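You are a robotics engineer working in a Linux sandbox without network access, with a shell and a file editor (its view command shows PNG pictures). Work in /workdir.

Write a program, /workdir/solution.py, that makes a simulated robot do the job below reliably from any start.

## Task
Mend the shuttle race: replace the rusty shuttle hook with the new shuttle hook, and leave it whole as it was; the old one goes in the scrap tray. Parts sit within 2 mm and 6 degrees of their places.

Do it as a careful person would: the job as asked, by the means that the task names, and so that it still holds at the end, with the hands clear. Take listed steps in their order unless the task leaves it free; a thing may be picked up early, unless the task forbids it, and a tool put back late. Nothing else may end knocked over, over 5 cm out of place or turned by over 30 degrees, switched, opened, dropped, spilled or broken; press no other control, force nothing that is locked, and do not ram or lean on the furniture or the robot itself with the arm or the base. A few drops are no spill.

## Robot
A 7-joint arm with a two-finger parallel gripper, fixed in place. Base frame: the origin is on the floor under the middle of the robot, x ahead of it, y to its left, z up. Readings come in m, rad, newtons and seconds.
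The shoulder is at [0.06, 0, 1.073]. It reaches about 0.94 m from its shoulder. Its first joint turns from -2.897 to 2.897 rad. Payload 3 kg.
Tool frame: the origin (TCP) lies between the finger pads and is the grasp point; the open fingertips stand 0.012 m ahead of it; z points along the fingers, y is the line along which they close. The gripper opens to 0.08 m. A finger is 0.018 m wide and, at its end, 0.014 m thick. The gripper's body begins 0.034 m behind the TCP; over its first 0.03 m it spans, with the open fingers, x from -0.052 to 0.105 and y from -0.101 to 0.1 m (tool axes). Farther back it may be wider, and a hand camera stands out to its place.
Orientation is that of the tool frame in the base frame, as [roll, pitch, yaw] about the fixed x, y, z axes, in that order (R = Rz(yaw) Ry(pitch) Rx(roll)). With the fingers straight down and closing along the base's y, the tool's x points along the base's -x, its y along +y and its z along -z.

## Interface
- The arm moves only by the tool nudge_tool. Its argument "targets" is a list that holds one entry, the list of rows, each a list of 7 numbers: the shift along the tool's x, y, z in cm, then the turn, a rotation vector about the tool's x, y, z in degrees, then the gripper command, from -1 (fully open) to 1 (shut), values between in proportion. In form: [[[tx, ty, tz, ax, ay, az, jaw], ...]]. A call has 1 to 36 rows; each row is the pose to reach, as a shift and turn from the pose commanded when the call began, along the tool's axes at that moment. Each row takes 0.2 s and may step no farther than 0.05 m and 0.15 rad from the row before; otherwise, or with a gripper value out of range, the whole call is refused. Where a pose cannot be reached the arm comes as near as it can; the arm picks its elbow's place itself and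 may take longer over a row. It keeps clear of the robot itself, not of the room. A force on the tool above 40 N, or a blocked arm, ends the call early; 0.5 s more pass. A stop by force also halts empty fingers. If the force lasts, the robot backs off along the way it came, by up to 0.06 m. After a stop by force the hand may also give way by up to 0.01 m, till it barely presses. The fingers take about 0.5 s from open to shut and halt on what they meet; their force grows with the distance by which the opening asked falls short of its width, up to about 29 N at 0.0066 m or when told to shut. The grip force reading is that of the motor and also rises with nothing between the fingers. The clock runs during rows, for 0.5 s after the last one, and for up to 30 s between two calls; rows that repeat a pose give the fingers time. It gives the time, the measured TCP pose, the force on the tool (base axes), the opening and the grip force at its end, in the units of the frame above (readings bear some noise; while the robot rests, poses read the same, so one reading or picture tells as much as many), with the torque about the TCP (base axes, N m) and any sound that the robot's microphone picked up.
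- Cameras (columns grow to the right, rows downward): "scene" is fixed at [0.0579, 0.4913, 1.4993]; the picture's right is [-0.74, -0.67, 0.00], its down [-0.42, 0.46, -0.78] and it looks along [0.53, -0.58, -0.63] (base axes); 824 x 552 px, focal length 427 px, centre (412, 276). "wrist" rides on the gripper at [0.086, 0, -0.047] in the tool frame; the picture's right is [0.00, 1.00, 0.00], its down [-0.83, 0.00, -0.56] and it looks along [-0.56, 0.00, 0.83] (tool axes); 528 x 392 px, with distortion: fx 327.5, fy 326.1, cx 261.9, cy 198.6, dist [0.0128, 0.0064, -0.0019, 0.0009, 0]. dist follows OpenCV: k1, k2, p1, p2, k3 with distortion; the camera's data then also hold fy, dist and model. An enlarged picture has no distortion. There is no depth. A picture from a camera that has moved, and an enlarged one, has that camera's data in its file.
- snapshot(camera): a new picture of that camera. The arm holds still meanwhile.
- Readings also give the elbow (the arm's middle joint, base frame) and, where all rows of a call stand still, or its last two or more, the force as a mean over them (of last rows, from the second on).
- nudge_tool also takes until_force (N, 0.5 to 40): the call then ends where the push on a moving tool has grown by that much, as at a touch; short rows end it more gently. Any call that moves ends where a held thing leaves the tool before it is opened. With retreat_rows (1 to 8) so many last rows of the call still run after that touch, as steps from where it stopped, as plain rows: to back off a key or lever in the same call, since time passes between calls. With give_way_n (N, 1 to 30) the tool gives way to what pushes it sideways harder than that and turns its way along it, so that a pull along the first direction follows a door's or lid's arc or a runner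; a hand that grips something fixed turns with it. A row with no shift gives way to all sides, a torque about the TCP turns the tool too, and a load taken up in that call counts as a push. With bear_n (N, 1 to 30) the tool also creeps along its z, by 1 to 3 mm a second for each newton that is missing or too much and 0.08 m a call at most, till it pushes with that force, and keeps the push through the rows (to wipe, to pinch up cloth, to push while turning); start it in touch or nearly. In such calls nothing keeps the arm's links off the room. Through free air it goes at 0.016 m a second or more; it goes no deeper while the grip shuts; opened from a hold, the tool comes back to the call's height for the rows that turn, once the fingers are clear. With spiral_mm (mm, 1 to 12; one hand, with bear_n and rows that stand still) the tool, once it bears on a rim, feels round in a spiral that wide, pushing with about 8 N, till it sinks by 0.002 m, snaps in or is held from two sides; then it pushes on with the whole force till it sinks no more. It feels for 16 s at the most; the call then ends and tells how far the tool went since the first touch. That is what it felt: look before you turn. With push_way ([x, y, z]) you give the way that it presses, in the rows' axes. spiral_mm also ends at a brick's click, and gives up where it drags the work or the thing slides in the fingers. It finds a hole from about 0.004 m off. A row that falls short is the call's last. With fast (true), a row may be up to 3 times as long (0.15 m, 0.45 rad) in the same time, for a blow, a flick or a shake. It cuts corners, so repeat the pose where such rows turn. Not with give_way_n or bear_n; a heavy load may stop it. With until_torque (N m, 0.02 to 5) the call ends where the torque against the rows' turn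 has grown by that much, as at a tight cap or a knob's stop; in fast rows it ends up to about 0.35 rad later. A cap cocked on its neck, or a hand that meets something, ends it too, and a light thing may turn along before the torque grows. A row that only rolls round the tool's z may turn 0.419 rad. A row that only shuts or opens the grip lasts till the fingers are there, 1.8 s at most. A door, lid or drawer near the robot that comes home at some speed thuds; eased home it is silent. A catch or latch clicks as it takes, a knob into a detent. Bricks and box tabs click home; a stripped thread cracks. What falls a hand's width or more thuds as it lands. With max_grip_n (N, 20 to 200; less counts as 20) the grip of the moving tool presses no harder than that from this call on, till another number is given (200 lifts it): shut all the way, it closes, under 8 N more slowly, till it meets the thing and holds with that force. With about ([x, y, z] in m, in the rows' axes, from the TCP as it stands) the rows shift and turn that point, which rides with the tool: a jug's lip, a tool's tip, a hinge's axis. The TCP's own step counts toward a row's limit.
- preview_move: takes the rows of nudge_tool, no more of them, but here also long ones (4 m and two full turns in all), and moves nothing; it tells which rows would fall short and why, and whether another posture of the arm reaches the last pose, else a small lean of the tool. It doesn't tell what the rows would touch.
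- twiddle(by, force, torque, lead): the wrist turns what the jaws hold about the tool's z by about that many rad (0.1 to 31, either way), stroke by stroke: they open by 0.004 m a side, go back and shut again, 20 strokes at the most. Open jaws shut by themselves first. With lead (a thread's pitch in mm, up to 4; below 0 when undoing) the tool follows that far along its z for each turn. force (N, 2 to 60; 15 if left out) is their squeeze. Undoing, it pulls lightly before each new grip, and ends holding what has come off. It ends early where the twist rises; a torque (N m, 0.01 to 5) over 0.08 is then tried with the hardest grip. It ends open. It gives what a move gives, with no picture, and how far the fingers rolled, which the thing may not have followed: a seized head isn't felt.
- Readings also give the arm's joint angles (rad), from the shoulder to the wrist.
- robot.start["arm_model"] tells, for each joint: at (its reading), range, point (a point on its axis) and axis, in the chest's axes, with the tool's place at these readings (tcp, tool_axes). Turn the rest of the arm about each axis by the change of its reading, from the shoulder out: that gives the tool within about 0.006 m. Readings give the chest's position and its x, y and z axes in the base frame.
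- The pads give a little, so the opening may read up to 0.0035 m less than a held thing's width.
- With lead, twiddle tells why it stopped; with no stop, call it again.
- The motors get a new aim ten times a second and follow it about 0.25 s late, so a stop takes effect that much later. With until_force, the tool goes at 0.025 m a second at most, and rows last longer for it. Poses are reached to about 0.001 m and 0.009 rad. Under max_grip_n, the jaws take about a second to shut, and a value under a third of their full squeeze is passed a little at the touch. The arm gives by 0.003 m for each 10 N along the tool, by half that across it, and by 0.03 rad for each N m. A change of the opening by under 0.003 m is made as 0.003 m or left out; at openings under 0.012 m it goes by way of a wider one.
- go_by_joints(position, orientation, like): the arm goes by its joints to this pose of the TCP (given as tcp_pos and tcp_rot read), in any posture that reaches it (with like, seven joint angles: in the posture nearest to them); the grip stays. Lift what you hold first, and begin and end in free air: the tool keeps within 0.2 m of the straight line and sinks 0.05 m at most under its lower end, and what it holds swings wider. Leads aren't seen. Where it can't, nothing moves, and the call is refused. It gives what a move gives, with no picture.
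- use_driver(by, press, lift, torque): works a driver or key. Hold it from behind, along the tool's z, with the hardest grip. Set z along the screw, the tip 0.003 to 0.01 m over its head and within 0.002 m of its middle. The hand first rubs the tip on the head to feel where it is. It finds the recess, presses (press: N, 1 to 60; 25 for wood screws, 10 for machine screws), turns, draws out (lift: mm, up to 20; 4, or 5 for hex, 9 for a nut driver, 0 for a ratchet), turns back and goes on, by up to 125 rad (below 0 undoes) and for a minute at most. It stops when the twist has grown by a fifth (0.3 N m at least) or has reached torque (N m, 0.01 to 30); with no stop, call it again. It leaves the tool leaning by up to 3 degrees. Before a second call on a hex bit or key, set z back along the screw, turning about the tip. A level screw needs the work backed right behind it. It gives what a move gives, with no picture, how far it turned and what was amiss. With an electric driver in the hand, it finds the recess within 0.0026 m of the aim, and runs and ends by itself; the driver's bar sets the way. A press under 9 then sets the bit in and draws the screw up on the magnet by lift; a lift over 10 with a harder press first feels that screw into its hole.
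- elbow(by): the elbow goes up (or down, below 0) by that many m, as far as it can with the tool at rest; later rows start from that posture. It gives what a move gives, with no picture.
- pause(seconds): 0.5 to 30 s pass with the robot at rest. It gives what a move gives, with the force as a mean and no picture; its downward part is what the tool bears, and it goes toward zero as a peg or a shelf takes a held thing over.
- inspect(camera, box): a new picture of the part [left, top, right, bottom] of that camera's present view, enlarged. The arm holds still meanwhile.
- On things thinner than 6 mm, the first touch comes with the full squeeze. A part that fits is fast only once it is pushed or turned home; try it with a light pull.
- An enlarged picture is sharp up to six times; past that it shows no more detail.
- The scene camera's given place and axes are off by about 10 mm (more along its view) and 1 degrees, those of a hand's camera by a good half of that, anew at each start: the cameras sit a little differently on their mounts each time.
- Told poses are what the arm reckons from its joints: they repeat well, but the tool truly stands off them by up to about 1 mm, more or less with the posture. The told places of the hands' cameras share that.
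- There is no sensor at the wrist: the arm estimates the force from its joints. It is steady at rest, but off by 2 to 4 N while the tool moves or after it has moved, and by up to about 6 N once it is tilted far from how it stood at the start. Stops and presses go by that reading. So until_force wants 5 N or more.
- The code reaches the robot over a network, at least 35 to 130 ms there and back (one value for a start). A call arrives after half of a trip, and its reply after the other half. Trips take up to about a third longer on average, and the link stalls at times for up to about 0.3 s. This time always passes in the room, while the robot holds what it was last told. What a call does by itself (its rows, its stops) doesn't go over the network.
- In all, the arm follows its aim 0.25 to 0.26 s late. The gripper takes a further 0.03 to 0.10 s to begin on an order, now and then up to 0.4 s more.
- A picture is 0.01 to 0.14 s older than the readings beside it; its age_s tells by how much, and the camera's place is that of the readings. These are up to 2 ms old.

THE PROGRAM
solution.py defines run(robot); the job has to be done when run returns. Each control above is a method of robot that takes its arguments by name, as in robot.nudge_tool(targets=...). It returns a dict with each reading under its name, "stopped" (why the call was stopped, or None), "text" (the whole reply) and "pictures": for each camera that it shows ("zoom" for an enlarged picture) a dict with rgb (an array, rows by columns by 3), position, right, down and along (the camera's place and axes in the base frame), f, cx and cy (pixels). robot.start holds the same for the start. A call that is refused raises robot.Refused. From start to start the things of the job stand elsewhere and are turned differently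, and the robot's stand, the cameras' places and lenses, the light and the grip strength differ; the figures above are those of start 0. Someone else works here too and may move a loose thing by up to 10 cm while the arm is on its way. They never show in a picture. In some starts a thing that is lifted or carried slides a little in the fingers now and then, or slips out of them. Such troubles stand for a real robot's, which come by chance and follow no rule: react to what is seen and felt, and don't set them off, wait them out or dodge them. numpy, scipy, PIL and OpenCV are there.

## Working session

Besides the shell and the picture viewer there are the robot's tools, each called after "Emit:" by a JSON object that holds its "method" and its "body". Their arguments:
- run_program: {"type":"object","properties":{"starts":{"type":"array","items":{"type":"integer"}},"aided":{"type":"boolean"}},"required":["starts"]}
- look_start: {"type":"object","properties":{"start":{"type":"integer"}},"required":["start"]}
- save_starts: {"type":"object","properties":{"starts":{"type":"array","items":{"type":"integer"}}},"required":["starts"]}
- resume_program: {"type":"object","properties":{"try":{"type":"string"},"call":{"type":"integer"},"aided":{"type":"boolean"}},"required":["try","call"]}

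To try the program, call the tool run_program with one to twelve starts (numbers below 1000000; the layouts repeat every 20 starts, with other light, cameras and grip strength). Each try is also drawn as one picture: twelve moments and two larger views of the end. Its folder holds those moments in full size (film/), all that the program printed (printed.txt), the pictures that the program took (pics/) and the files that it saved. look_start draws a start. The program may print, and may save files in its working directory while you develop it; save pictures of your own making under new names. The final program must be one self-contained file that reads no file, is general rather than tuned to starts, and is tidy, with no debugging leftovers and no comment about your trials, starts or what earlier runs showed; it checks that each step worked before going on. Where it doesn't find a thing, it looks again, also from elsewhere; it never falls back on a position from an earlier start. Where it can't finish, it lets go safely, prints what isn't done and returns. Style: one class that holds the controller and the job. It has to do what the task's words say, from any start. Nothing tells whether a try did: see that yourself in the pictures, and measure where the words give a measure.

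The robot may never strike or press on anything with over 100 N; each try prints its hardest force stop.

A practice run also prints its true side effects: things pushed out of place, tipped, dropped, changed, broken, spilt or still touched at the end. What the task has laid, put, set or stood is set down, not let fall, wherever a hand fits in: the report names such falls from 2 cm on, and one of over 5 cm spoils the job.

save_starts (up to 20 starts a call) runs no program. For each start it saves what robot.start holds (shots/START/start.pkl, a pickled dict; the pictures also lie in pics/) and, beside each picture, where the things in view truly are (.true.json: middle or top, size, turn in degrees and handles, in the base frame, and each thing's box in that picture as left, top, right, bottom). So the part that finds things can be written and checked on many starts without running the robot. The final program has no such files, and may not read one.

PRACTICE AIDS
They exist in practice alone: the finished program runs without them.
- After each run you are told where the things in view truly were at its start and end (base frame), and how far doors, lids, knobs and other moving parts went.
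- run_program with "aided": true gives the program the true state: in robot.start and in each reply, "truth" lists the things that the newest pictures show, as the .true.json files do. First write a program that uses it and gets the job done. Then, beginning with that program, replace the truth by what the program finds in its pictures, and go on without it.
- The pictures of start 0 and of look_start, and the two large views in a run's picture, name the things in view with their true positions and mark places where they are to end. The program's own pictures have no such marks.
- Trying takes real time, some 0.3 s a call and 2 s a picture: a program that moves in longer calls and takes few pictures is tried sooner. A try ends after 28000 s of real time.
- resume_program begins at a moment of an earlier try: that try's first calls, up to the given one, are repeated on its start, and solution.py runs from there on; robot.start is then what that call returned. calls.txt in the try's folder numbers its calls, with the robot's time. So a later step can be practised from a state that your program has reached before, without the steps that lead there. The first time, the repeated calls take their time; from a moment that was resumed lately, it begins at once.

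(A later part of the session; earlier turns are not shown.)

```bash
cd /workdir; cat src/e_arm.py
```

```text
    # Arm

    def read(self, reply):
        self.tool = np.eye(4)
        self.tool[:3, :3] = Rotation.from_euler('xyz', reply['tcp_rot']).as_matrix()
        self.tool[:3, 3] = 1000 * np.asarray(reply['tcp_pos'])
        self.opening = 1000 * reply['gripper_width']
        self.force = np.asarray(reply['force'])

    def nudge(self, changes, **limits):
        """Run rows, each a pose in the tool's present axes. Tells whether they ran to their end."""
        rows = [[*(change[:3, 3] / 10).tolist(),
                 *Rotation.from_matrix(change[:3, :3]).as_rotvec(degrees=True).tolist(), self.jaw]
                for change in changes]
        reply = self.robot.nudge_tool(targets=[rows], **limits)
        self.read(reply)
        if self.held and self.opening < PARTS[self.held].width / 2:
            name, self.held = self.held, None
            self.at[name] = self.tool @ self.grip
            raise RuntimeError(f'the {name} slipped out of the fingers')
        return not reply['stopped']

    def fingers(self, opening):
        self.jaw = 1 - opening / 40
        if abs(self.opening - opening) > 2:
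            self.nudge([np.eye(4)] * 2)

    @staticmethod
    def bearing(pose):
        return np.degrees(np.arctan2(pose[1, 3] - SHOULDER[1], pose[0, 3] - SHOULDER[0]))

    def stance(self, pose):
        """A tool pose as place, heading and lean; the heading is counted within the last joint's range."""
        lean = np.array([pose[1, 2], -pose[0, 2]])
        lean *= tilt_of(pose) / (norm(lean) + 1e-12)
        heading, bearing = yaw_of(moved(pose, [0, 0, 0, *-lean, 0])), self.bearing(pose)
        return np.array([*pose[:3, 3], bearing + 45 + (heading - bearing - 45) % 360, *lean])

    @staticmethod
    def pose_of(stance):
        return moved(level(*stance[:4]) @ FINGERS_DOWN, [0, 0, 0, *stance[4:], 0])

    def path(self, start, goal, step):
        a, b = self.stance(start), self.stance(goal)
        count = int(max(norm((b - a)[:3]) / step, norm((b - a)[3:]) / 6)) + 1
        return [self.pose_of(a + (b - a) * (k + 1) / count) for k in range(count)]

    def move(self, goal, step=25.0, feel=False):
        """A straight move; with feel it ends at the first touch. Tells whether it went all the way."""
        path = self.path(self.tool, goal, step)
        limits = {'until_force': 6.0} if feel else {}
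        return all(self.nudge([inv(self.tool) @ pose for pose in path[k:k + 24]], **limits)
                   for k in range(0, len(path), 24))

    def lower(self, depth, step=2.0):
        """Go straight down till something is touched. Tells whether the whole depth was free."""
        count = int(depth / step) + 1
        down = -self.tool[2, :3] * depth / count
        return self.nudge([level(*down * (k + 1)) for k in range(count)], until_force=6.0)

    @staticmethod
    def at_height(pose, z):
        return level(0, 0, z - pose[2, 3]) @ pose

    def over(self, pose):
        """The pose above a grasp from which it is looked at, and at which the hand travels."""
        return self.at_height(pose, max(pose[2, 3] + 45, self.table + 85))

    def travel(self, goal):
        """Rise, cross and come down to a goal; the hand turns over the mat's middle where that leaves more room."""
        clear = self.table + CARRY_HEIGHT + (self.tool[2, 3] - (self.tool @ self.grip)[2, 3] if self.held else 12)
        start, end = self.stance(self.tool), self.stance(goal)
        if norm((end - start)[:2]) < 4 and norm((end - start)[3:]) < 8:
            routes = [[end]]
        else:
            low = max(clear, min(start[2], end[2]))
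            leave, arrive = start.copy(), end.copy()
            leave[2], arrive[2] = max(start[2], low), max(end[2], low)
            routes = [[leave, arrive, end]]
            for share in (0.3, 0.6, 1.0):
                for near in (leave, arrive):
                    hub = near[:2] + share * (self.mat[:2, 3] - near[:2])
                    routes.append([leave, [*hub, *leave[2:]], [*hub, *arrive[2:]], arrive, end])
        plans = []
        for route in routes:
            stops = [self.tool] + [self.pose_of(np.array(stance)) for stance in route]
            legs = [(b, min(self.clearance(pose, self.tall) for pose in self.path(a, b, 15)))
                    for a, b in zip(stops, stops[1:]) if not np.allclose(a, b, atol=1e-3)]
            plans.append((sum(max(0, 15 - room) ** 2 + 4 for _, room in legs), legs))
        for stop, room in min(plans, key=lambda plan: plan[0])[1]:
            if not self.move(stop, 20 if self.held else 30, feel=room < 12):
                raise RuntimeError('the hand met something on its way')

    def look(self, pose=None, half=50.0):
        """A picture from the hand, enlarged to half mm round a pose. It also gives the tool's exact place."""
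        size = np.array([528, 392])
        box = np.array([0, 0, *size])
        if pose is not None:
            lens = self.robot.start['pictures']['wrist']
            x, y, z = self.to_camera(self, pose)[:3, 3]
            z = max(z, 30.0)
            extent = np.minimum(size * half * lens['f'] / z / size[1], size / 2)
            centre = np.clip([lens['cx'] + lens['f'] * x / z, lens['cy'] + lens['f'] * y / z], extent, size - extent)
            box = np.rint([*centre - extent, *centre + extent])
        reply = self.robot.inspect(camera='wrist', box=[int(side) for side in box])
        view = self.view_of(reply['pictures']['zoom'], self.opening)
        self.tool = view.tool
        return view

    # Room and reach

    def reach_margin(self, pose):
        """How far a tool pose lies within the reach of the arm and the range of its last joint."""
        wrist = pose[:3, 3] - 210.4 * pose[:3, 2] - SHOULDER
        along = wrist @ pose[:3, 2]
        stretch = np.hypot(along, norm(wrist - along * pose[:3, 2]) - 88)
        heading = self.stance(pose)[3] - self.bearing(pose)
        return min(719.4 - stretch, heading - 66, 384 - tilt_of(pose) * 0.7 - heading)

    def clearance(self, pose, points, opening=80.0, cap=15.0):
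        """The least distance from the hand at a pose to the points, up to cap; below 0 where they meet."""
        points = carried(inv(pose), points)
        points = points[(abs(points[:, :2]) < 105 + cap).all(1) & (points[:, 2] < 12 + cap)]
        if not len(points):
            return cap
        boxes = np.vstack([HAND_BOXES, self.finger_boxes(opening)])
        outside = np.maximum(boxes[:, None, 0] - points, points - boxes[:, None, 1])
        return min(cap, (norm(np.maximum(outside, 0), axis=-1) + np.minimum(outside.max(-1), 0)).min())

    def obstacles(self, name, on_race=False):
        """Points on all that stands about, but for the named part and, for work on the race, what is seated."""
        plate = np.array([(x, y, PLATE_TOP) for x in np.linspace(-55, 55, 12) for y in np.linspace(-42.5, 42.5, 10)])
        posts = mirrored(line((7, 33.4, 24), (7, 33.4, 57), 3))
        points = [self.tall] + [carried(self.at['block'], piece) for piece in (plate, posts, BLOCK[::3])]
        if not on_race:
            points.append(carried(self.at['block'], arc(25.5, 41, pitch=5)))
        for other, pose in self.at.items():
            if other not in (name, 'block') and not (on_race and other in self.seated):
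                points.append(carried(pose, THINGS[other].outline[::2]))
        return np.vstack(points)

    def seat(self, name):
        """Where a part belongs in the race: the bobbin goes on the hook's stud and the case over the bobbin."""
        pose = self.at['block'] @ level(0, 0, PARTS[name].seat)
        base = {'bobbin': 'new hook', 'bobbin case': 'bobbin'}.get(name)
        if base in self.seated:
            pose[:2, 3] = self.at[base][:2, 3]
        return pose

    def fitness(self, pose, name, points):
        """How well the hand fits at a pose: 0 with room all round, below -10 where it touches or can't reach."""
        return (min(self.clearance(pose, points, PARTS[name].gape), 10) - 10
                + 5 * min(self.reach_margin(pose) - 3, self.reach_margin(self.over(pose)) - 1, 0))

    def plan_grasp(self, name, place):
        """The tool pose that best takes a part and, if it is bound for the race, also sets it in."""
        part, pose = PARTS[name], self.at[name]
        here, there = self.obstacles(name, self.above_race(name)), self.obstacles(name, True)
        options = []
        for turn in part.turns:
            grip = level(0, 0, part.grip, turn - 90) @ FINGERS_DOWN
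            fit = self.fitness(pose @ grip, name, here)
            merit = fit - abs(self.stance(pose @ grip)[3] - self.stance(self.tool)[3]) / 150
            if place == 'race' or name in self.seated:
                merit += max(self.fitness(self.seat(name) @ grip, name, there), -12) / 1.5 - abs(turn) / 50
            options.append((merit, fit, pose @ grip))
        if max(self.reach_margin(option[2]) for option in options) < 2:
            return self.plan_stretch(name, here)
        return max(options, key=lambda option: option[0])[2]

    def plan_stretch(self, name, points):
        """A grasp with the fingers leaning outward, for a part beyond the upright hand's reach."""
        part, pose = PARTS[name], self.at[name]
        points = points[norm(points[:, :2] - pose[:2, 3], axis=1) < 190]
        bearing, options = self.bearing(pose), []
        for lean in range(6, 47, 2):
            for side in range(-40, 11, 5):
                for short in (0, 3, 6):
                    tool = level(*pose[:3, 3], bearing + side) @ level(-short, 0, part.grip + lean / 14)
                    tool = tool @ moved(FINGERS_DOWN, [0, 0, 0, 0, -lean, 0])
                    if self.reach_margin(tool) > 2:
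                        room = self.clearance(tool, points, part.gape, cap=6)
                        options.append((room - lean / 8 - short / 3 - abs(side) / 20, tool))
        if not options:
            raise RuntimeError(f'the {name} lies out of reach')
        return max(options, key=lambda option: option[0])[1]

    def plan_parking(self, name):
        """A pose on free mat for the held part, near the race and turned much as it will be set in."""
        part, points = PARTS[name], self.obstacles(name)
        free, middle = self.free.copy(), len(self.free) // 2

        def cells(places):
            column, row = np.clip(np.rint(carried(inv(self.mat), places)[..., :2] / 2).astype(int) + middle,
                                  0, 2 * middle).T
            return row.T, column.T

        for other, pose in self.at.items():
            if other != name:
                shape = np.column_stack(cells(carried(pose, THINGS[other].outline))[::-1])
                cv2.fillConvexPoly(free, cv2.convexHull(shape.astype('i4')), 0)
        room = 2 * cv2.distanceTransform(free, cv2.DIST_L2, 5)
        rows, columns = np.nonzero(room[::4, ::4] > 14)
        spots = carried(self.mat, np.column_stack([8 * columns - 2 * middle, 8 * rows - 2 * middle, 0 * rows]))
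        spots[:, 2] = self.table
        cost = norm(spots[:, :2] - self.at['block'][:2, 3], axis=1) / 40
        cost += np.maximum(norm(spots - SHOULDER, axis=1) - 830, 0) / 5
        if 'new hook' not in (name, *self.seated):
            cost += np.maximum(120 - norm(spots - self.at['new hook'][:3, 3], axis=1), 0) / 15
        options = []
        for turn in range(-180, 180, 15):
            turned = level(0, 0, 0, yaw_of(self.at['block']) + turn)
            margin = room[cells(spots[:, None] + carried(turned, part.outline[::3]))].min(1)
            merit = np.minimum(margin, 16) - 16 - cost - abs(turn) / 25
            options += [(merit[k], level(*spots[k]) @ turned) for k in np.nonzero(margin > 5)[0]]
        best, choice = -np.inf, None
        for merit, pose in sorted(options, key=lambda option: -option[0]):
            if merit <= best:
                break
            fit = self.fitness(pose @ inv(self.grip), name, points)
            if fit > -9 and merit + fit > best:
                best, choice = merit + fit, pose
        if choice is None:
            raise RuntimeError(f'there is no room on the mat for the {name}')
        return choice
```

```bash
cd /workdir; cat src/f_find.py src/g_job.py
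```

```text
    # Finding things

    def colour_fits(self, view, name, pose):
        """Whether a thing at this pose has its colour: a blue ring, a red tray, a brown or a bright hook."""
        patch = {'race ring': arc(23, 10), 'tray': TRAY, 'new hook': arc(8, 2.8), 'rusty hook': arc(8, 2.8)}.get(name)
        if patch is None:
            return True
        pixels = self.pixels(view, self.to_camera(view, pose), patch[self.unhidden(view, pose, patch)])
        if not len(pixels):
            return True
        red, green, blue = np.median(self.sample(view, pixels[None])[0], axis=0) + 5
        rusty = red > 1.25 * green
        return {'race ring': blue > 1.25 * red, 'tray': red > 1.4 * green, 'new hook': not rusty}.get(name, rusty)

    def spot(self, view, name, about, radius, swing=180):
        """The best level pose of a thing within radius and swing of about, and its share of matched edge."""
        thing = THINGS[name]
        outline = thing.outline
        if name == 'block' and 'race ring' not in self.seated:
            outline = np.vstack([BLOCK, CUP])
        step = 170 / norm(outline[:, :2], axis=1).max() * (0.5 if radius < 40 else 1)
        yaws = [0] if thing.round else step * np.arange(-int(swing / step), int(swing / step) + 1)
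        reaches = (1.5, 0.8, 0.5, 0.3, 0.3) if radius < 40 else (3, 2, 1, 0.5)
        spread = [3, 3, 0.2, 0.05, 0.05, 0.01 if thing.round else 5]
        fits = [self.refine(view, outline, pose, spread, reaches, self.screens())
                for pose in self.scan(view, thing.outline, about, radius, yaws)]
        fits = [(pose, match * self.colour_fits(view, name, pose)) for pose, match in fits]
        return max(fits, key=lambda fit: fit[1])

    def screens(self):
        """The box, in tool axes, that the held part hides."""
        if not self.held:
            return []
        part = PARTS[self.held]
        points = carried(self.grip, np.vstack([part.outline, part.foot]))
        return [(points.min(0), points.max(0))]

    def set_block(self, pose):
        for name in self.seated:
            self.at[name] = pose @ inv(self.at['block']) @ self.at[name]
        self.at['block'] = pose

    def upright(self, pose, height):
        return level(*pose[:2, 3], self.table + height, yaw_of(pose))

    def measure_block(self, view):
        pose, match = self.spot(view, 'block', self.upright(self.at['block'], 0), 20, 15)
        if match < 0.45:
            raise RuntimeError('the race block is not where it was')
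        self.set_block(pose)

    def above_race(self, name):
        offset = (inv(self.at['block']) @ self.at[name])[:3, 3]
        return norm(offset[:2]) < 15 and offset[2] > PLATE_TOP

    def place_of(self, name):
        """Where a part was last seen to rest: 'race', 'tray' or 'mat', else None."""
        pose = self.at[name]
        offset = inv(self.at['block'] @ level(0, 0, PARTS[name].seat)) @ pose
        square = PARTS[name].round or abs(yaw_of(offset)) < 3.5
        if norm(offset[:2, 3]) < 1.5 and abs(offset[2, 3]) < 1.2 and tilt_of(offset) < 2.5 and square:
            return 'race'
        if (abs((inv(self.at['tray']) @ pose)[:3, 3]) < (32, 27, 12)).all():
            return 'tray'
        return 'mat' if abs(pose[2, 3] - self.table) < 2.5 and tilt_of(pose) < 4 else None

    def measure(self, name):
        """Look at a part from where the hand is and bring its pose up to date."""
        on_race = self.above_race(name)
        view = self.look(self.at['block'] @ level(0, 0, 38) if on_race else self.at[name], 42 if on_race else 45)
        if on_race:
            self.measure_block(view)
        pose, match = self.spot(view, name, self.at[name], 20)
        if match < 0.5:
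            raise RuntimeError(f'the {name} is not where it was')
        self.at[name] = pose

    def measure_hold(self, view):
        """Bring the held part's pose in the hand up to date."""
        part, expected = PARTS[self.held], view.tool @ self.grip
        eye = inv(self.to_camera(view, expected))[:3, 3] - part.foot[:, :3]
        facing = (eye[:, :2] * part.foot[:, :2]).sum(1) > 0.4 * norm(eye[:, :2], axis=1) * norm(part.foot[:, :2], axis=1)
        outline = np.vstack([part.outline, part.foot[facing]])
        spread = [2, 0.7, 0.5, 0.5, 1, 0.01 if part.round else 5]
        yaws = [0] if part.round else np.arange(-15, 16, 3)
        starts = [expected, *self.scan(view, part.outline[self.unhidden(view, expected, part.outline)], expected, 5, yaws)]
        pose, match = max((self.refine(view, outline, start, spread, axes=view.tool) for start in starts),
                          key=lambda fit: fit[1])
        if match < 0.35:
            raise RuntimeError(f'the {self.held} has shifted in the fingers')
        self.grip = inv(view.tool) @ pose

    # Getting to know the bench

    def mat_in(self, picture):
        """The middle of the green mat in a picture from any camera, or None."""
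        axis = np.arange(-1000, 1000, 4.0)
        grid = np.stack([*np.meshgrid(axis, axis), np.full((len(axis), len(axis)), self.table)], -1)
        view = self.view_of(picture)
        to_camera = inv(view.tool @ MOUNT)
        pixels = self.pixels(view, to_camera, grid)
        green = self.is_green(self.sample(view, pixels)) & self.inside(view, pixels) & (norm(grid - SHOULDER, axis=-1) > 350)
        green = cv2.morphologyEx(green.astype('u1'), cv2.MORPH_OPEN, np.ones((4, 4), 'u1'))
        count, labels, stats, _ = cv2.connectedComponentsWithStats(green)
        if count < 2 or stats[1:, 4].max() * 16 < 15000:
            return None
        return cv2.minAreaRect(grid[labels == 1 + stats[1:, 4].argmax()][:, :2].astype('f4'))[0]

    def overlook(self, middle, ahead, aside=0.0):
        """A tool pose high on the near side of a point, with the camera looking outward over it."""
        spot = level(*middle, self.table)
        return level(*middle, self.table + 312, self.bearing(spot)) @ level(ahead, aside, 0, 180) @ FINGERS_DOWN

    def find_mat(self):
        """Find the mat in the scene picture, or else by sweeping the hand's camera round."""
        if not self.move(self.at_height(self.tool, max(self.tool[2, 3], self.table + 312))):
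            raise RuntimeError('the hand met something on its way')
        middle, bearing = self.mat_in(self.robot.start['pictures']['scene']), self.bearing(self.tool)
        for turn in (0, 35, 70, 105, -35, -70):
            if middle is None:
                self.move(self.overlook(SHOULDER[:2] + polar(650, bearing + turn, 0)[:2], -200))
                middle = (self.mat_in(self.robot.snapshot(camera='scene')['pictures']['scene'])
                          or self.mat_in(self.robot.inspect(camera='wrist', box=[0, 0, 528, 392])['pictures']['zoom']))
        if middle is None:
            raise RuntimeError('the mat was not found')
        self.mat = level(*middle, self.table)

    def overviews(self):
        views = []
        for ahead, aside in ((-95, 0), (-135, -30), (-135, 30), (-45, 0)):
            self.travel(self.overlook(self.mat[:2, 3], ahead, aside))
            views.append(self.look())
        return views

    def best_spot(self, views, name, about, radius, swing=180):
        return max((self.spot(view, name, about, radius, swing) for view in views), key=lambda fit: fit[1])

    def find_fingers(self):
        """Place the camera on the hand by the look of the finger pads; gives the view that was used."""
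        self.fingers(13)
        view = self.look(self.tool @ level(9, 0, 3), 26)
        outline, options = self.pad_outline(view.opening), []
        dark, bright = (mirrored(line((view.opening / 2 + y, 5, 0), (view.opening / 2 + y, 8, 0))) for y in (6, 11.5))
        for depth in range(-15, 16, 5):
            for pose in self.scan(view, outline, view.tool @ PAD_FACE @ level(0, 0, depth), 30, [0], 2):
                start = self.to_camera(view, pose)
                shift, (match,) = self.align(lambda d: [(view, moved(start, [*d, 0, 0, 0]), outline)],
                                             [5, 5, 5], (1.5, 1, 0.6, 0.4, 0.3))
                face = moved(start, [*shift, 0, 0, 0])
                pad, steel = (self.sample(view, self.pixels(view, face, strip)[None]).mean(-1) for strip in (dark, bright))
                options.append((match * (steel > 1.5 * (pad + 5)).all(), face))
        match, face = max(options, key=lambda option: option[0])
        if match < 0.25:
            raise RuntimeError('the finger pads were not made out')
        self.lens = face @ inv(PAD_FACE)
        self.fingers(80)
        return view

    def calibrate(self, pad_views, race_views):
        """Fit the camera's mount and focal length, and the block's pose, to views of the pads and the whole race."""
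        lens, block = self.lens, self.at['block']
        race = np.vstack([BLOCK] + [PARTS[name].outline + [0, 0, PARTS[name].seat, 0, 0, 0]
                                    for name in ('race ring', 'bobbin case')])
        shown = [race[self.unhidden(view, block, race)] for view in race_views]

        def changed(d):
            return (np.diag([1 + d[6] / 100, 1 + d[6] / 100, 1, 1]) @ moved(np.eye(4), d[:6]) @ lens,
                    moved(block, [*d[7:10], 0, 0, d[10]]))

        def sights(d):
            new_lens, new_block = changed(d)
            return ([(view, new_lens @ PAD_FACE, self.pad_outline(view.opening + d[11] * (view.opening < 70)))
                     for view in pad_views]
                    + [(view, new_lens @ inv(view.tool) @ new_block, outline) for view, outline in zip(race_views, shown)])

        change, matches = self.align(sights, [3, 3, 3, 1, 1, 1, 0.7, 5, 5, 5, 2, 0.3], (4, 3, 2, 1.5, 1, 0.6, 0.4, 0.3, 0.3))
        if min(matches[len(pad_views):]) < 0.4:
            raise RuntimeError('the views of the race do not agree')
        self.lens, block = changed(change)
        self.set_block(block)
        self.table = block[2, 3]

    def find_race(self, views):
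        """Find the whole race: the ring gives its place and the horn of the case its turn."""
        ring, match = max((self.best_spot(views[:1], 'race ring', self.upright(self.mat, 34 + rise), 220)
                           for rise in (0, -15, 15)), key=lambda fit: fit[1])
        case, _ = self.spot(views[0], 'bobbin case', ring @ level(0, 0, 4), 10)
        block, _ = self.spot(views[0], 'block', case @ level(0, 0, -38), 10, 8)
        if match < 0.5:
            raise RuntimeError('the race was not found')
        self.at = {'block': block, **{name: block @ level(0, 0, PARTS[name].seat) for name in self.seated}}

    def map_mat(self, views):
        """Chart the mat, and the tall things round it."""
        green = 0
        for view in views:
            image, shown, points = self.flat(view, self.upright(self.mat, 0), 260, 2)
            green = green | (self.is_green(image) & shown)
        green = cv2.morphologyEx(green.astype('u1'), cv2.MORPH_OPEN, np.ones((5, 5), 'u1'))
        _, labels, stats, _ = cv2.connectedComponentsWithStats(green)
        sizes = stats[:, 4] * (np.arange(len(stats)) > 0)
        outline = cv2.convexHull(np.argwhere((sizes > sizes.max() / 5)[labels])[:, ::-1].astype('i4'))
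        self.free = cv2.fillConvexPoly(np.zeros_like(green), outline, 1)
        tall = self.tall_things(views, self.table)
        cells = (carried(inv(self.mat), tall)[:, :2] + 260) / 2
        self.tall = tall[[cv2.pointPolygonTest(outline, cell.tolist(), False) < 0 for cell in cells]]

    def find_loose(self, views, name):
        """Search wide views for a thing that rests on the mat, in the tray or on the block."""
        about = self.at.get(name, self.mat)
        options = [self.best_spot(views, name, level(*self.mat[:2, 3], self.table, yaw_of(about)), 230,
                                  {'block': 85, 'tray': 90}.get(name, 180))]
        if name in PARTS:
            for support, height, radius in (('tray', TRAY_FLOOR, 40), ('block', PLATE_TOP, 55),
                                            ('block', PARTS[name].seat, 10), ('block', PARTS[name].rim, 15)):
                pose, match = self.best_spot(views, name, level(*self.at[support][:2, 3], self.table + height,
                                                                yaw_of(about)), radius)
                options.append((pose, match - 0.03))
        pose, match = max(options, key=lambda fit: fit[1])
        if match < (0.45 if name == 'block' else 0.62):
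            raise RuntimeError(f'the {name} was not found')
        if name == 'block':
            self.set_block(pose)
        else:
            self.at[name] = pose

    def prepare(self):
        """Find the bench and the things on it, and calibrate the hand's camera."""
        self.lens = inv(MOUNT)
        self.find_mat()
        self.travel(self.overlook(self.mat[:2, 3], -95))
        narrow = self.find_fingers()
        views = self.overviews()
        self.find_race(views)
        self.calibrate([narrow, views[0]], views)
        self.map_mat(views)
        for name in ('tray', 'new hook'):
            self.find_loose(views[:2], name)
        above = self.over(self.plan_grasp('bobbin case', 'mat'))
        inward = np.subtract(polar(1, self.bearing(above) + 180, 0), 0)
        close = []
        for back, rise in ((90, 110), (45, 0), (0, 0)):
            self.travel(level(*inward * back + [0, 0, rise]) @ above)
            close.append(self.look(self.at['block'] @ level(0, 0, 38), 48))
        self.measure_block(close[-1])
        self.calibrate([narrow, views[0]], close)

    # The job

    def approach(self, name, place):
        """Stand over a part as it will be gripped and measure it; gives the grasp, or None if it is in place."""
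        for _ in range(4):
            self.travel(self.over(self.plan_grasp(name, place)))
            self.measure(name)
            if self.place_of(name) == place:
                return None
            grasp = self.plan_grasp(name, place)
            change = self.stance(self.over(grasp)) - self.stance(self.tool)
            if norm(change[:3]) < 12 and norm(change[3:]) < 12:
                return grasp
        raise RuntimeError(f'the {name} does not stay put')

    def pick(self, name, grasp):
        part = PARTS[name]
        self.fingers(part.gape)
        if not self.move(level(0, 0, 16) @ grasp, 15) or not self.move(grasp, 4, feel=True):
            if self.tool[2, 3] > grasp[2, 3] + 2.5:
                raise RuntimeError(f'the fingers met something over the {name}')
        self.fingers(0)
        if abs(self.opening - part.width) > 2.5:
            self.fingers(part.gape)
            raise RuntimeError(f'the fingers missed the {name}')
        self.held, self.grip = name, inv(self.tool) @ self.at[name]
        self.grip[1, 3] = 0
        if name in self.seated:
            self.seated.remove(name)
        rise = max(self.table + CARRY_HEIGHT - self.at[name][2, 3], 8)
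        if not self.move(level(0, 0, rise) @ self.tool, 6):
            raise RuntimeError(f'the {name} did not lift off')

    def hover(self, pose):
        """Carry the held part over a pose and look at both."""
        self.travel(self.at_height(pose, self.table + CARRY_HEIGHT) @ inv(self.grip))
        middle = (pose[:3, 3] + (self.tool @ self.grip)[:3, 3] + [0, 0, 10]) / 2
        view = self.look(level(*middle), 25 + 0.6 * (self.table + CARRY_HEIGHT - pose[2, 3]))
        self.measure_hold(view)
        return view

    def let_go(self):
        name, self.held = self.held, None
        self.at[name] = self.tool @ self.grip
        self.fingers(PARTS[name].gape)
        self.move(self.over(self.tool), 10)

    def set_down(self, pose):
        """Lower the held part to a pose on a flat support and let go of it there."""
        name, goal = self.held, pose @ inv(self.grip)
        free = self.move(level(0, 0, 22) @ goal, 15) and self.move(level(0, 0, 4) @ goal, 4, feel=True)
        if free:
            self.lower(self.tool[2, 3] - goal[2, 3] + 0.5, 1.5)
        if self.tool[2, 3] > goal[2, 3] + 3:
            raise RuntimeError(f'the {name} met something on its way down')
        self.let_go()
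        self.at[name] = self.upright(self.at[name], pose[2, 3] - self.table)

    def park(self):
        """Set the held part down on the mat, at a spot that is seen to be bare."""
        name = self.held
        for _ in range(6):
            pose = self.plan_parking(name)
            view = self.hover(pose)
            area = np.vstack([PARTS[name].outline * [share, share, 0, 1, 1, 1] for share in (0.4, 0.8, 1.1)])
            area = area[self.unhidden(view, pose, area, self.screens())]
            pixels = self.pixels(view, self.to_camera(view, pose), area)
            if not len(area) or self.is_green(self.sample(view, pixels[None])).mean() > 0.95:
                return self.set_down(pose)
            cell = np.rint((inv(self.mat) @ pose)[:2, 3] / 2).astype(int) + len(self.free) // 2
            cv2.circle(self.free, cell.tolist(), 10, 0, -1)
        raise RuntimeError(f'no bare spot was found for the {name}')

    def scrap(self):
        """Set the held part down in the middle of the scrap tray."""
        name = self.held
        for _ in range(3):
            middle, yaw = self.at['tray'][:2, 3], yaw_of(self.tool @ self.grip)
            points = self.obstacles(name)
            poses = {turn: level(*middle, self.table + TRAY_FLOOR, yaw + turn) for turn in range(-180, 180, 10)}
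            pose = poses[max(poses, key=lambda turn: self.fitness(poses[turn] @ inv(self.grip), name, points)
                             - abs(turn) / 40)]
            self.hover(pose)
            self.at['tray'], match = self.spot(self.look(), 'tray', self.at['tray'], 25, 15)
            if match < 0.4:
                raise RuntimeError('the scrap tray is not where it was')
            if norm(self.at['tray'][:2, 3] - middle) < 6:
                return self.set_down(pose)
        raise RuntimeError('the scrap tray does not stay put')

    def line_up(self, pose):
        """Bring the held part to a pose as exactly as the arm allows."""
        self.move(pose @ inv(self.grip), 5, feel=True)
        for _ in range(4):
            self.look(pose, 30)
            error = (pose - self.tool @ self.grip)[:3, 3] * [1, 1, 0]
            if norm(error) < 0.3:
                return
            self.nudge([level(*0.75 * error @ self.tool[:3, :3])])

    def insert(self):
        """Set the held part into the race; after a miss it is measured anew and aimed a little to one side."""
        name, part = self.held, PARTS[self.held]
        for ahead, aside in ((0, 0), (0, 0), (0.7, 0), (-0.7, 0), (0, 0.7), (0, -0.7), (1.5, 0), (-1.5, 0)):
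            self.measure_block(self.hover(self.seat(name)))
            if not self.fits_race():
                return self.park()
            seat = level(*self.tool[:3, :2] @ [ahead, aside]) @ self.seat(name)
            self.line_up(level(0, 0, part.rim - part.seat + 3) @ seat)
            self.lower((self.tool @ self.grip - seat)[2, 3] + 1.0, 1.5)
            if (self.tool @ self.grip - seat)[2, 3] < 1.5:
                self.let_go()
                self.at[name] = self.seat(name)
                self.seated.append(name)
                return
        raise RuntimeError(f'the {name} does not go in')

    def fits_race(self):
        """Whether the held part can be set into the race without taking it anew."""
        tool = self.seat(self.held) @ inv(self.grip)
        return tilt_of(tool) < 5 and self.fitness(tool, self.held, self.obstacles(self.held, True)) > -20

    def recover(self, name):
        """After a setback: get clear, set down what is held, and look over the whole mat again."""
        if self.held:
            self.park()
        self.move(self.over(self.tool), 10)
        self.fingers(80)
        views = self.overviews()[:3]
        for thing in ('block', 'tray'):
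            self.find_loose(views[:2], thing)
        if name not in self.seated:
            self.find_loose(views, name)

    def bring(self, name, place):
        """Bring a part to its place, and see that it lies there."""
        trouble = None
        for _ in range(10):
            try:
                if trouble:
                    self.recover(name)
                    trouble = None
                grasp = self.approach(name, place)
                if grasp is None:
                    return
                self.pick(name, grasp)
                if place == 'tray':
                    self.scrap()
                elif place == 'race' and self.fits_race():
                    self.insert()
                else:
                    self.park()
            except RuntimeError as setback:
                trouble = setback
                print(f'Setback: {setback}.')
        raise RuntimeError(trouble or f'the {name} does not come to rest in its place')

    def withdraw(self):
        """Set down whatever is still held and take the hand away."""
        if self.held:
            try:
                self.park()
            except RuntimeError:
                if self.held:
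                    self.lower(min(self.tool[2, 3] - self.table, 140), 4)
                    self.let_go()
        if self.mat is not None:
            self.move(self.at_height(self.tool, max(self.tool[2, 3], self.table + 100)), 10)
            self.travel(self.overlook(self.mat[:2, 3], -135))

    def mend(self):
        left = list(STEPS)
        try:
            self.prepare()
            while left:
                self.bring(*left[0])
                left.pop(0)
            print('The new hook is in, the race is whole again and the rusty hook lies in the scrap tray.')
        except (RuntimeError, self.robot.Refused) as trouble:
            print(f'Stopped: {trouble}. Not done:', ', '.join(f'{name} to the {place}' for name, place in left))
        try:
            self.withdraw()
        except (RuntimeError, self.robot.Refused) as trouble:
            print(f'The hand could not withdraw: {trouble}.')


def run(robot):
    ShuttleRace(robot).mend()
```

```bash
cd /workdir; ls runs/018_start11; sed -n '/PICK race ring/,$p' runs/018_start11/log.txt | head -40; cat runs/018_start11/calls.txt | sed -n 55,75p; cat dev/vt.py
```

```text
calls.txt
film
film.png
log.txt
meta.pkl
pics
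printed.txt
solution.py
state36.pkl
state55.pkl
 59  75.3 PICK race ring [116.8 701.0 824.4 y-26.5 t0.0] turn -30 room 10.1 reach 102.9
 60  77.0    nudge 2 [ 0.    0.    0.    0.    0.    0.   -0.85]  -> [116.5 700.6 868.9] F [-0.8, -1.6, -0.3] w 73.6  
 61  78.0    nudge 2 [ 0.05 -0.49 28.53 -0.02 -0.    0.09 -0.85]  -> [116.9 701.5 840.7] F [-0.3, -0.4, 0.7] w 73.6  
 62  79.5    nudge 5 [ 0.1   0.49 16.33 -0.02 -0.    0.09 -0.85] feel -> [117.3 700.8 824.7] F [-0.9, 0.5, 0.6] w 73.6  
 63  80.7    nudge 2 [0. 0. 0. 0. 0. 0. 1.]  -> [116.8 700.5 824.2] F [-0.7, 0.4, -0.1] w 56.6  
 64  82.3    nudge 5 [  0.    -0.02 -27.67  -0.     0.    -0.     1.  ]  -> [117.1 700.4 851.4] F [-0.9, -0.4, -17.7] w 56.6  
 65  83.1    nudge 1 [ 0.    0.   -0.47  0.   -0.    0.    1.  ]  -> [117.2 700.4 852.1] F [-1.0, -0.5, -17.3] w 56.6  
 66  85.9    nudge 11 [184.22 112.3    0.41   0.11   0.     0.     1.  ]  -> [230.8 517.9 852.1] F [-0.4, -0.1, -17.7] w 56.6  
 67  85.9   look [230.7 518.3 852.3 y-26.4 t0.1]
 67  85.9  hold 67 race ring grip [ 0.82 -0.08 13.27] change [ 1.08 -0.08 -0.06] [ 0.04  0.28 -0.  ] m 0.81 [231.5 518.0 839.0 y93.5 t0.3] TRUE [232.0 517.0 839.0 y93.0 t0]
 68  89.2    nudge 13 [-70.34 -72.8    0.37   0.3   -0.28  75.03   1.  ]  -> [200.7 614.5 851.2] F [-0.4, -1.3, -18.6] w 56.6  
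 69  89.2   look [200.2 614.6 851.3 y-101.0 t0.1]
 69  89.2  hold 69 race ring grip [ 0.74 -0.02 13.32] change [-0.08  0.05  0.05] [ 0.   -0.02 -0.  ] m 0.80 [200.1 613.9 837.9 y18.9 t0.1] TRUE [201.0 614.0 838.0 y19.0 t0]
 70  90.2    nudge 1 [-0.   -0.   -0.59 -0.    0.   -0.    1.  ]  -> [200.8 614.4 852. ] F [-0.6, -0.8, -18.8] w 56.6  
 71  93.7    nudge 13 [-89.03   3.19   0.32  -0.33  -0.17 -75.06   1.  ]  -> [215.9 701.7 852.4] F [-0.9, -0.1, -16.6] w 56.6  
 72  93.7   look [215.6 701.8 852.5 y-26.6 t0.5]
 72  93.7  hold 72 race ring grip [ 0.78 -0.06 13.3 ] change [ 0.04 -0.04 -0.01] [ 0.01  0.06 -0.  ] m 0.80 [216.2 701.6 839.2 y93.3 t0.2] TRUE [217.0 701.0 839.0 y93.0 t0]
 73  95.8    nudge 7 [ 78.35 103.45   0.18   0.06   0.18  -0.17   1.  ]  -> [239.9 574.2 851.2] F [-2.4, 0.0, -17.0] w 56.6  
 74  95.8   look [239.6 574.6 851.5 y-26.5 t0.1]
 74  95.8  hold 74 race ring grip [ 0.79 -0.07 13.32] change [ 0.01 -0.01  0.02] [-0.04  0.02  0.  ] m 0.79 [240.3 574.3 838.2 y93.4 t0.3] TRUE [241.0 574.0 838.0 y93.0 t0]
 75  96.7    nudge 1 [-0.    0.   -0.37  0.    0.   -0.    1.  ]  -> [240.  574.4 851.5] F [-2.3, -0.1, -17.1] w 56.6  
 76 108.4    nudge 13 [-225.78 -128.88   -0.29    0.06   -0.32   29.89    1.  ] feel -> [ 94.4 790.3 854.5] F [-1.0, -0.6, -17.8] w 56.6  
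 77 108.4   look [94.1 790.9 854.8 y-56.2 t0.4]
 77 108.4  hold 77 race ring grip [ 0.71 -0.01 13.42] change [-0.07  0.06  0.1 ] [-0.02  0.02  0.  ] m 0.77 [94.5 790.4 841.4 y63.7 t0.2] TRUE [96.0 790.0 841.0 y64.0 t0]
 78 116.3    nudge 9 [160.48 -15.12  -1.17   0.     0.     0.     1.  ] feel -> [196.5 665.3 852.9] F [-2.8, 0.3, -16.6] w 56.6  
 79 118.1    nudge 6 [-0.85  0.03  0.94  0.26  0.04 30.21  1.  ]  -> [196.2 665.9 852.1] F [-0.7, -0.3, -17.4] w 56.6  
 80 124.1    nudge 7 [-126.89   27.73    0.98   -0.06    0.04    0.3     1.  ] feel -> [159.8 791.5 852.5] F [-0.9, 0.1, -17.0] w 56.6  
 81 124.1   look [159.9 791.5 852.2 y-86.5 t0.4]
 81 124.1  hold 81 race ring grip [ 0.74 -0.   13.43] change [0.03 0.01 0.  ] [-0.01  0.01  0.  ] m 0.78 [160.0 790.9 838.8 y33.4 t0.1] TRUE [161.0 791.0 839.0 y33.0 t0]
 81 124.1 PRINT Setback: no bare spot was found for the race ring.
 81 124.1 RECOVER race ring
 81 124.1 PRINT Setback: there is no room on the mat for the race ring.
 81 124.1 RECOVER race ring
 81 124.1 PRINT Setback: there is no room on the mat for the race ring.
 81 124.1 RECOVER race ring
 81 124.1 PRINT Setback: there is no room on the mat for the race ring.
 81 124.1 RECOVER race ring
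 81 124.1 PRINT Setback: there is no room on the mat for the race ring.
 81 124.1 RECOVER race ring
 81 124.1 PRINT Setback: there is no room on the mat for the race ring.
55 69.4 s inspect
56 73.0 s nudge_tool
57 74.1 s nudge_tool
58 75.3 s nudge_tool
59 75.4 s inspect
60 77.0 s nudge_tool
61 78.0 s nudge_tool
62 79.5 s nudge_tool
63 80.7 s nudge_tool
64 82.3 s nudge_tool
65 83.1 s nudge_tool
66 85.9 s nudge_tool
67 86.0 s inspect
68 89.2 s nudge_tool
69 89.3 s inspect
70 90.2 s nudge_tool
71 93.7 s nudge_tool
72 93.7 s inspect
73 95.8 s nudge_tool
74 95.8 s inspect
75 96.7 s nudge_tool
import pickle,glob,sys,os,time
W='/workdir/'
def source(parts=None):
    return ''.join(open(f).read() for f in sorted(glob.glob(W+'src/*.py')))
exec(source())
from PIL import Image
np.set_printoptions(precision=2,suppress=True,linewidth=170)
def load(f):
    d=pickle.load(open(sorted(glob.glob(W+'runs/'+f))[0],'rb')); v=ShuttleRace.view_of(d['pic'],d['w']*1000); v.truth=d['truth']; v.rgb=d['pic']['rgb']; v.name=f; return v
def new():
    s=ShuttleRace.__new__(ShuttleRace); s.lens=inv(MOUNT); return s
def tpose(v,n,z=None):
    t=v.truth[n]; c=np.array(t['centre'])*1000; T=level(c[0],c[1],t['foot_top_z'][0]*1000 if z is None else z,t['yaw'])
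    return T@level(0,-4.2 if 'hook' in n else -12.3 if 'case' in n else 0,0)
def draw(s,v,items,k=1.0,text=''):
    im=cv2.resize(v.rgb,None,fx=k,fy=k,interpolation=cv2.INTER_CUBIC)
    for pose,o in items:
        sh=s.unhidden(v,pose,o)
        for (u,w),b in zip(s.pixels(v,s.to_camera(v,pose),o),sh):
            cv2.circle(im,(int(((u+.5)*k-.5)*16),int(((w+.5)*k-.5)*16)),12,(255,0,0) if b else (255,255,0),-1,cv2.LINE_AA,4)
    cv2.putText(im,text,(4,14),0,0.45,(255,255,0),1); return im
def grid(ims,cols,f='dev/a.png',w=None):
    H=max(i.shape[0] for i in ims); Wd=max(i.shape[1] for i in ims); out=[]
    for i in ims:
        c=np.zeros((H,Wd,3),np.uint8); c[:i.shape[0],:i.shape[1]]=i; out.append(c)
    while len(out)%cols: out.append(np.zeros_like(out[0]))
    im=Image.fromarray(np.vstack([np.hstack(out[i:i+cols]) for i in range(0,len(out),cols)]))
    if w: im=im.resize((w,im.height*w//im.width),Image.LANCZOS)
    im.save(W+f)
def xyz(T): return np.array([*T[:3,3],yaw_of(T)])
```

```bash
cd /workdir; cat runs/006_start11/calls.txt | sed -n 60,125p | cut -c1-200; ls runs/006_start11
```

```text
60 65.9 s nudge_tool
61 66.7 s nudge_tool
62 67.5 s nudge_tool
63 68.2 s nudge_tool
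64 69.0 s nudge_tool
65 69.8 s nudge_tool
66 70.6 s nudge_tool
67 71.3 s nudge_tool
68 72.1 s nudge_tool
69 72.9 s nudge_tool
70 73.6 s nudge_tool
71 74.4 s nudge_tool
72 75.3 s nudge_tool
73 76.0 s nudge_tool
74 76.8 s nudge_tool
75 77.6 s nudge_tool
76 78.3 s nudge_tool
77 79.1 s nudge_tool
78 79.9 s nudge_tool
79 80.7 s nudge_tool
80 81.5 s nudge_tool
81 82.3 s nudge_tool
82 83.0 s nudge_tool
83 83.1 s preview_move
84 83.2 s preview_move
85 84.6 s nudge_tool
86 85.5 s nudge_tool
87 87.2 s nudge_tool
88 88.9 s nudge_tool
89 89.0 s inspect
90 90.8 s nudge_tool
91 90.8 s inspect
92 91.6 s nudge_tool
93 93.2 s nudge_tool
94 94.8 s nudge_tool
95 96.9 s nudge_tool
96 97.0 s inspect
97 98.2 s nudge_tool
98 99.6 s nudge_tool
99 100.9 s nudge_tool
100 103.3 s nudge_tool
101 105.2 s nudge_tool
102 107.0 s nudge_tool
103 108.5 s nudge_tool
104 108.6 s inspect
105 110.8 s nudge_tool
106 110.9 s inspect
107 111.8 s nudge_tool
108 114.0 s nudge_tool
109 115.6 s nudge_tool
110 118.3 s nudge_tool
111 118.4 s inspect
112 119.8 s nudge_tool
113 121.2 s nudge_tool
114 122.3 s nudge_tool
115 124.5 s nudge_tool
116 124.6 s inspect
117 128.0 s nudge_tool
118 128.0 s inspect
119 131.4 s nudge_tool
120 131.5 s inspect
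121 134.9 s nudge_tool
122 138.2 s nudge_tool
123 139.8 s nudge_tool
124 140.9 s nudge_tool
125 142.3 s nudge_tool
calls.txt
film
film.png
pics
printed.txt
solution.py
v001_bob_grip.pkl
v002_bob_up.pkl
v003_bob_down.pkl
v004_ring_grip.pkl
v005_ring_up.pkl
v006_ring_down.pkl
v007_rusty.pkl
v008_rusty.pkl
v009_rusty.pkl
v010_hook_grip.pkl
v011_hook_up.pkl
v012_hook_down.pkl
v013_cup.pkl
v014_cup.pkl
v015_cup.pkl
```

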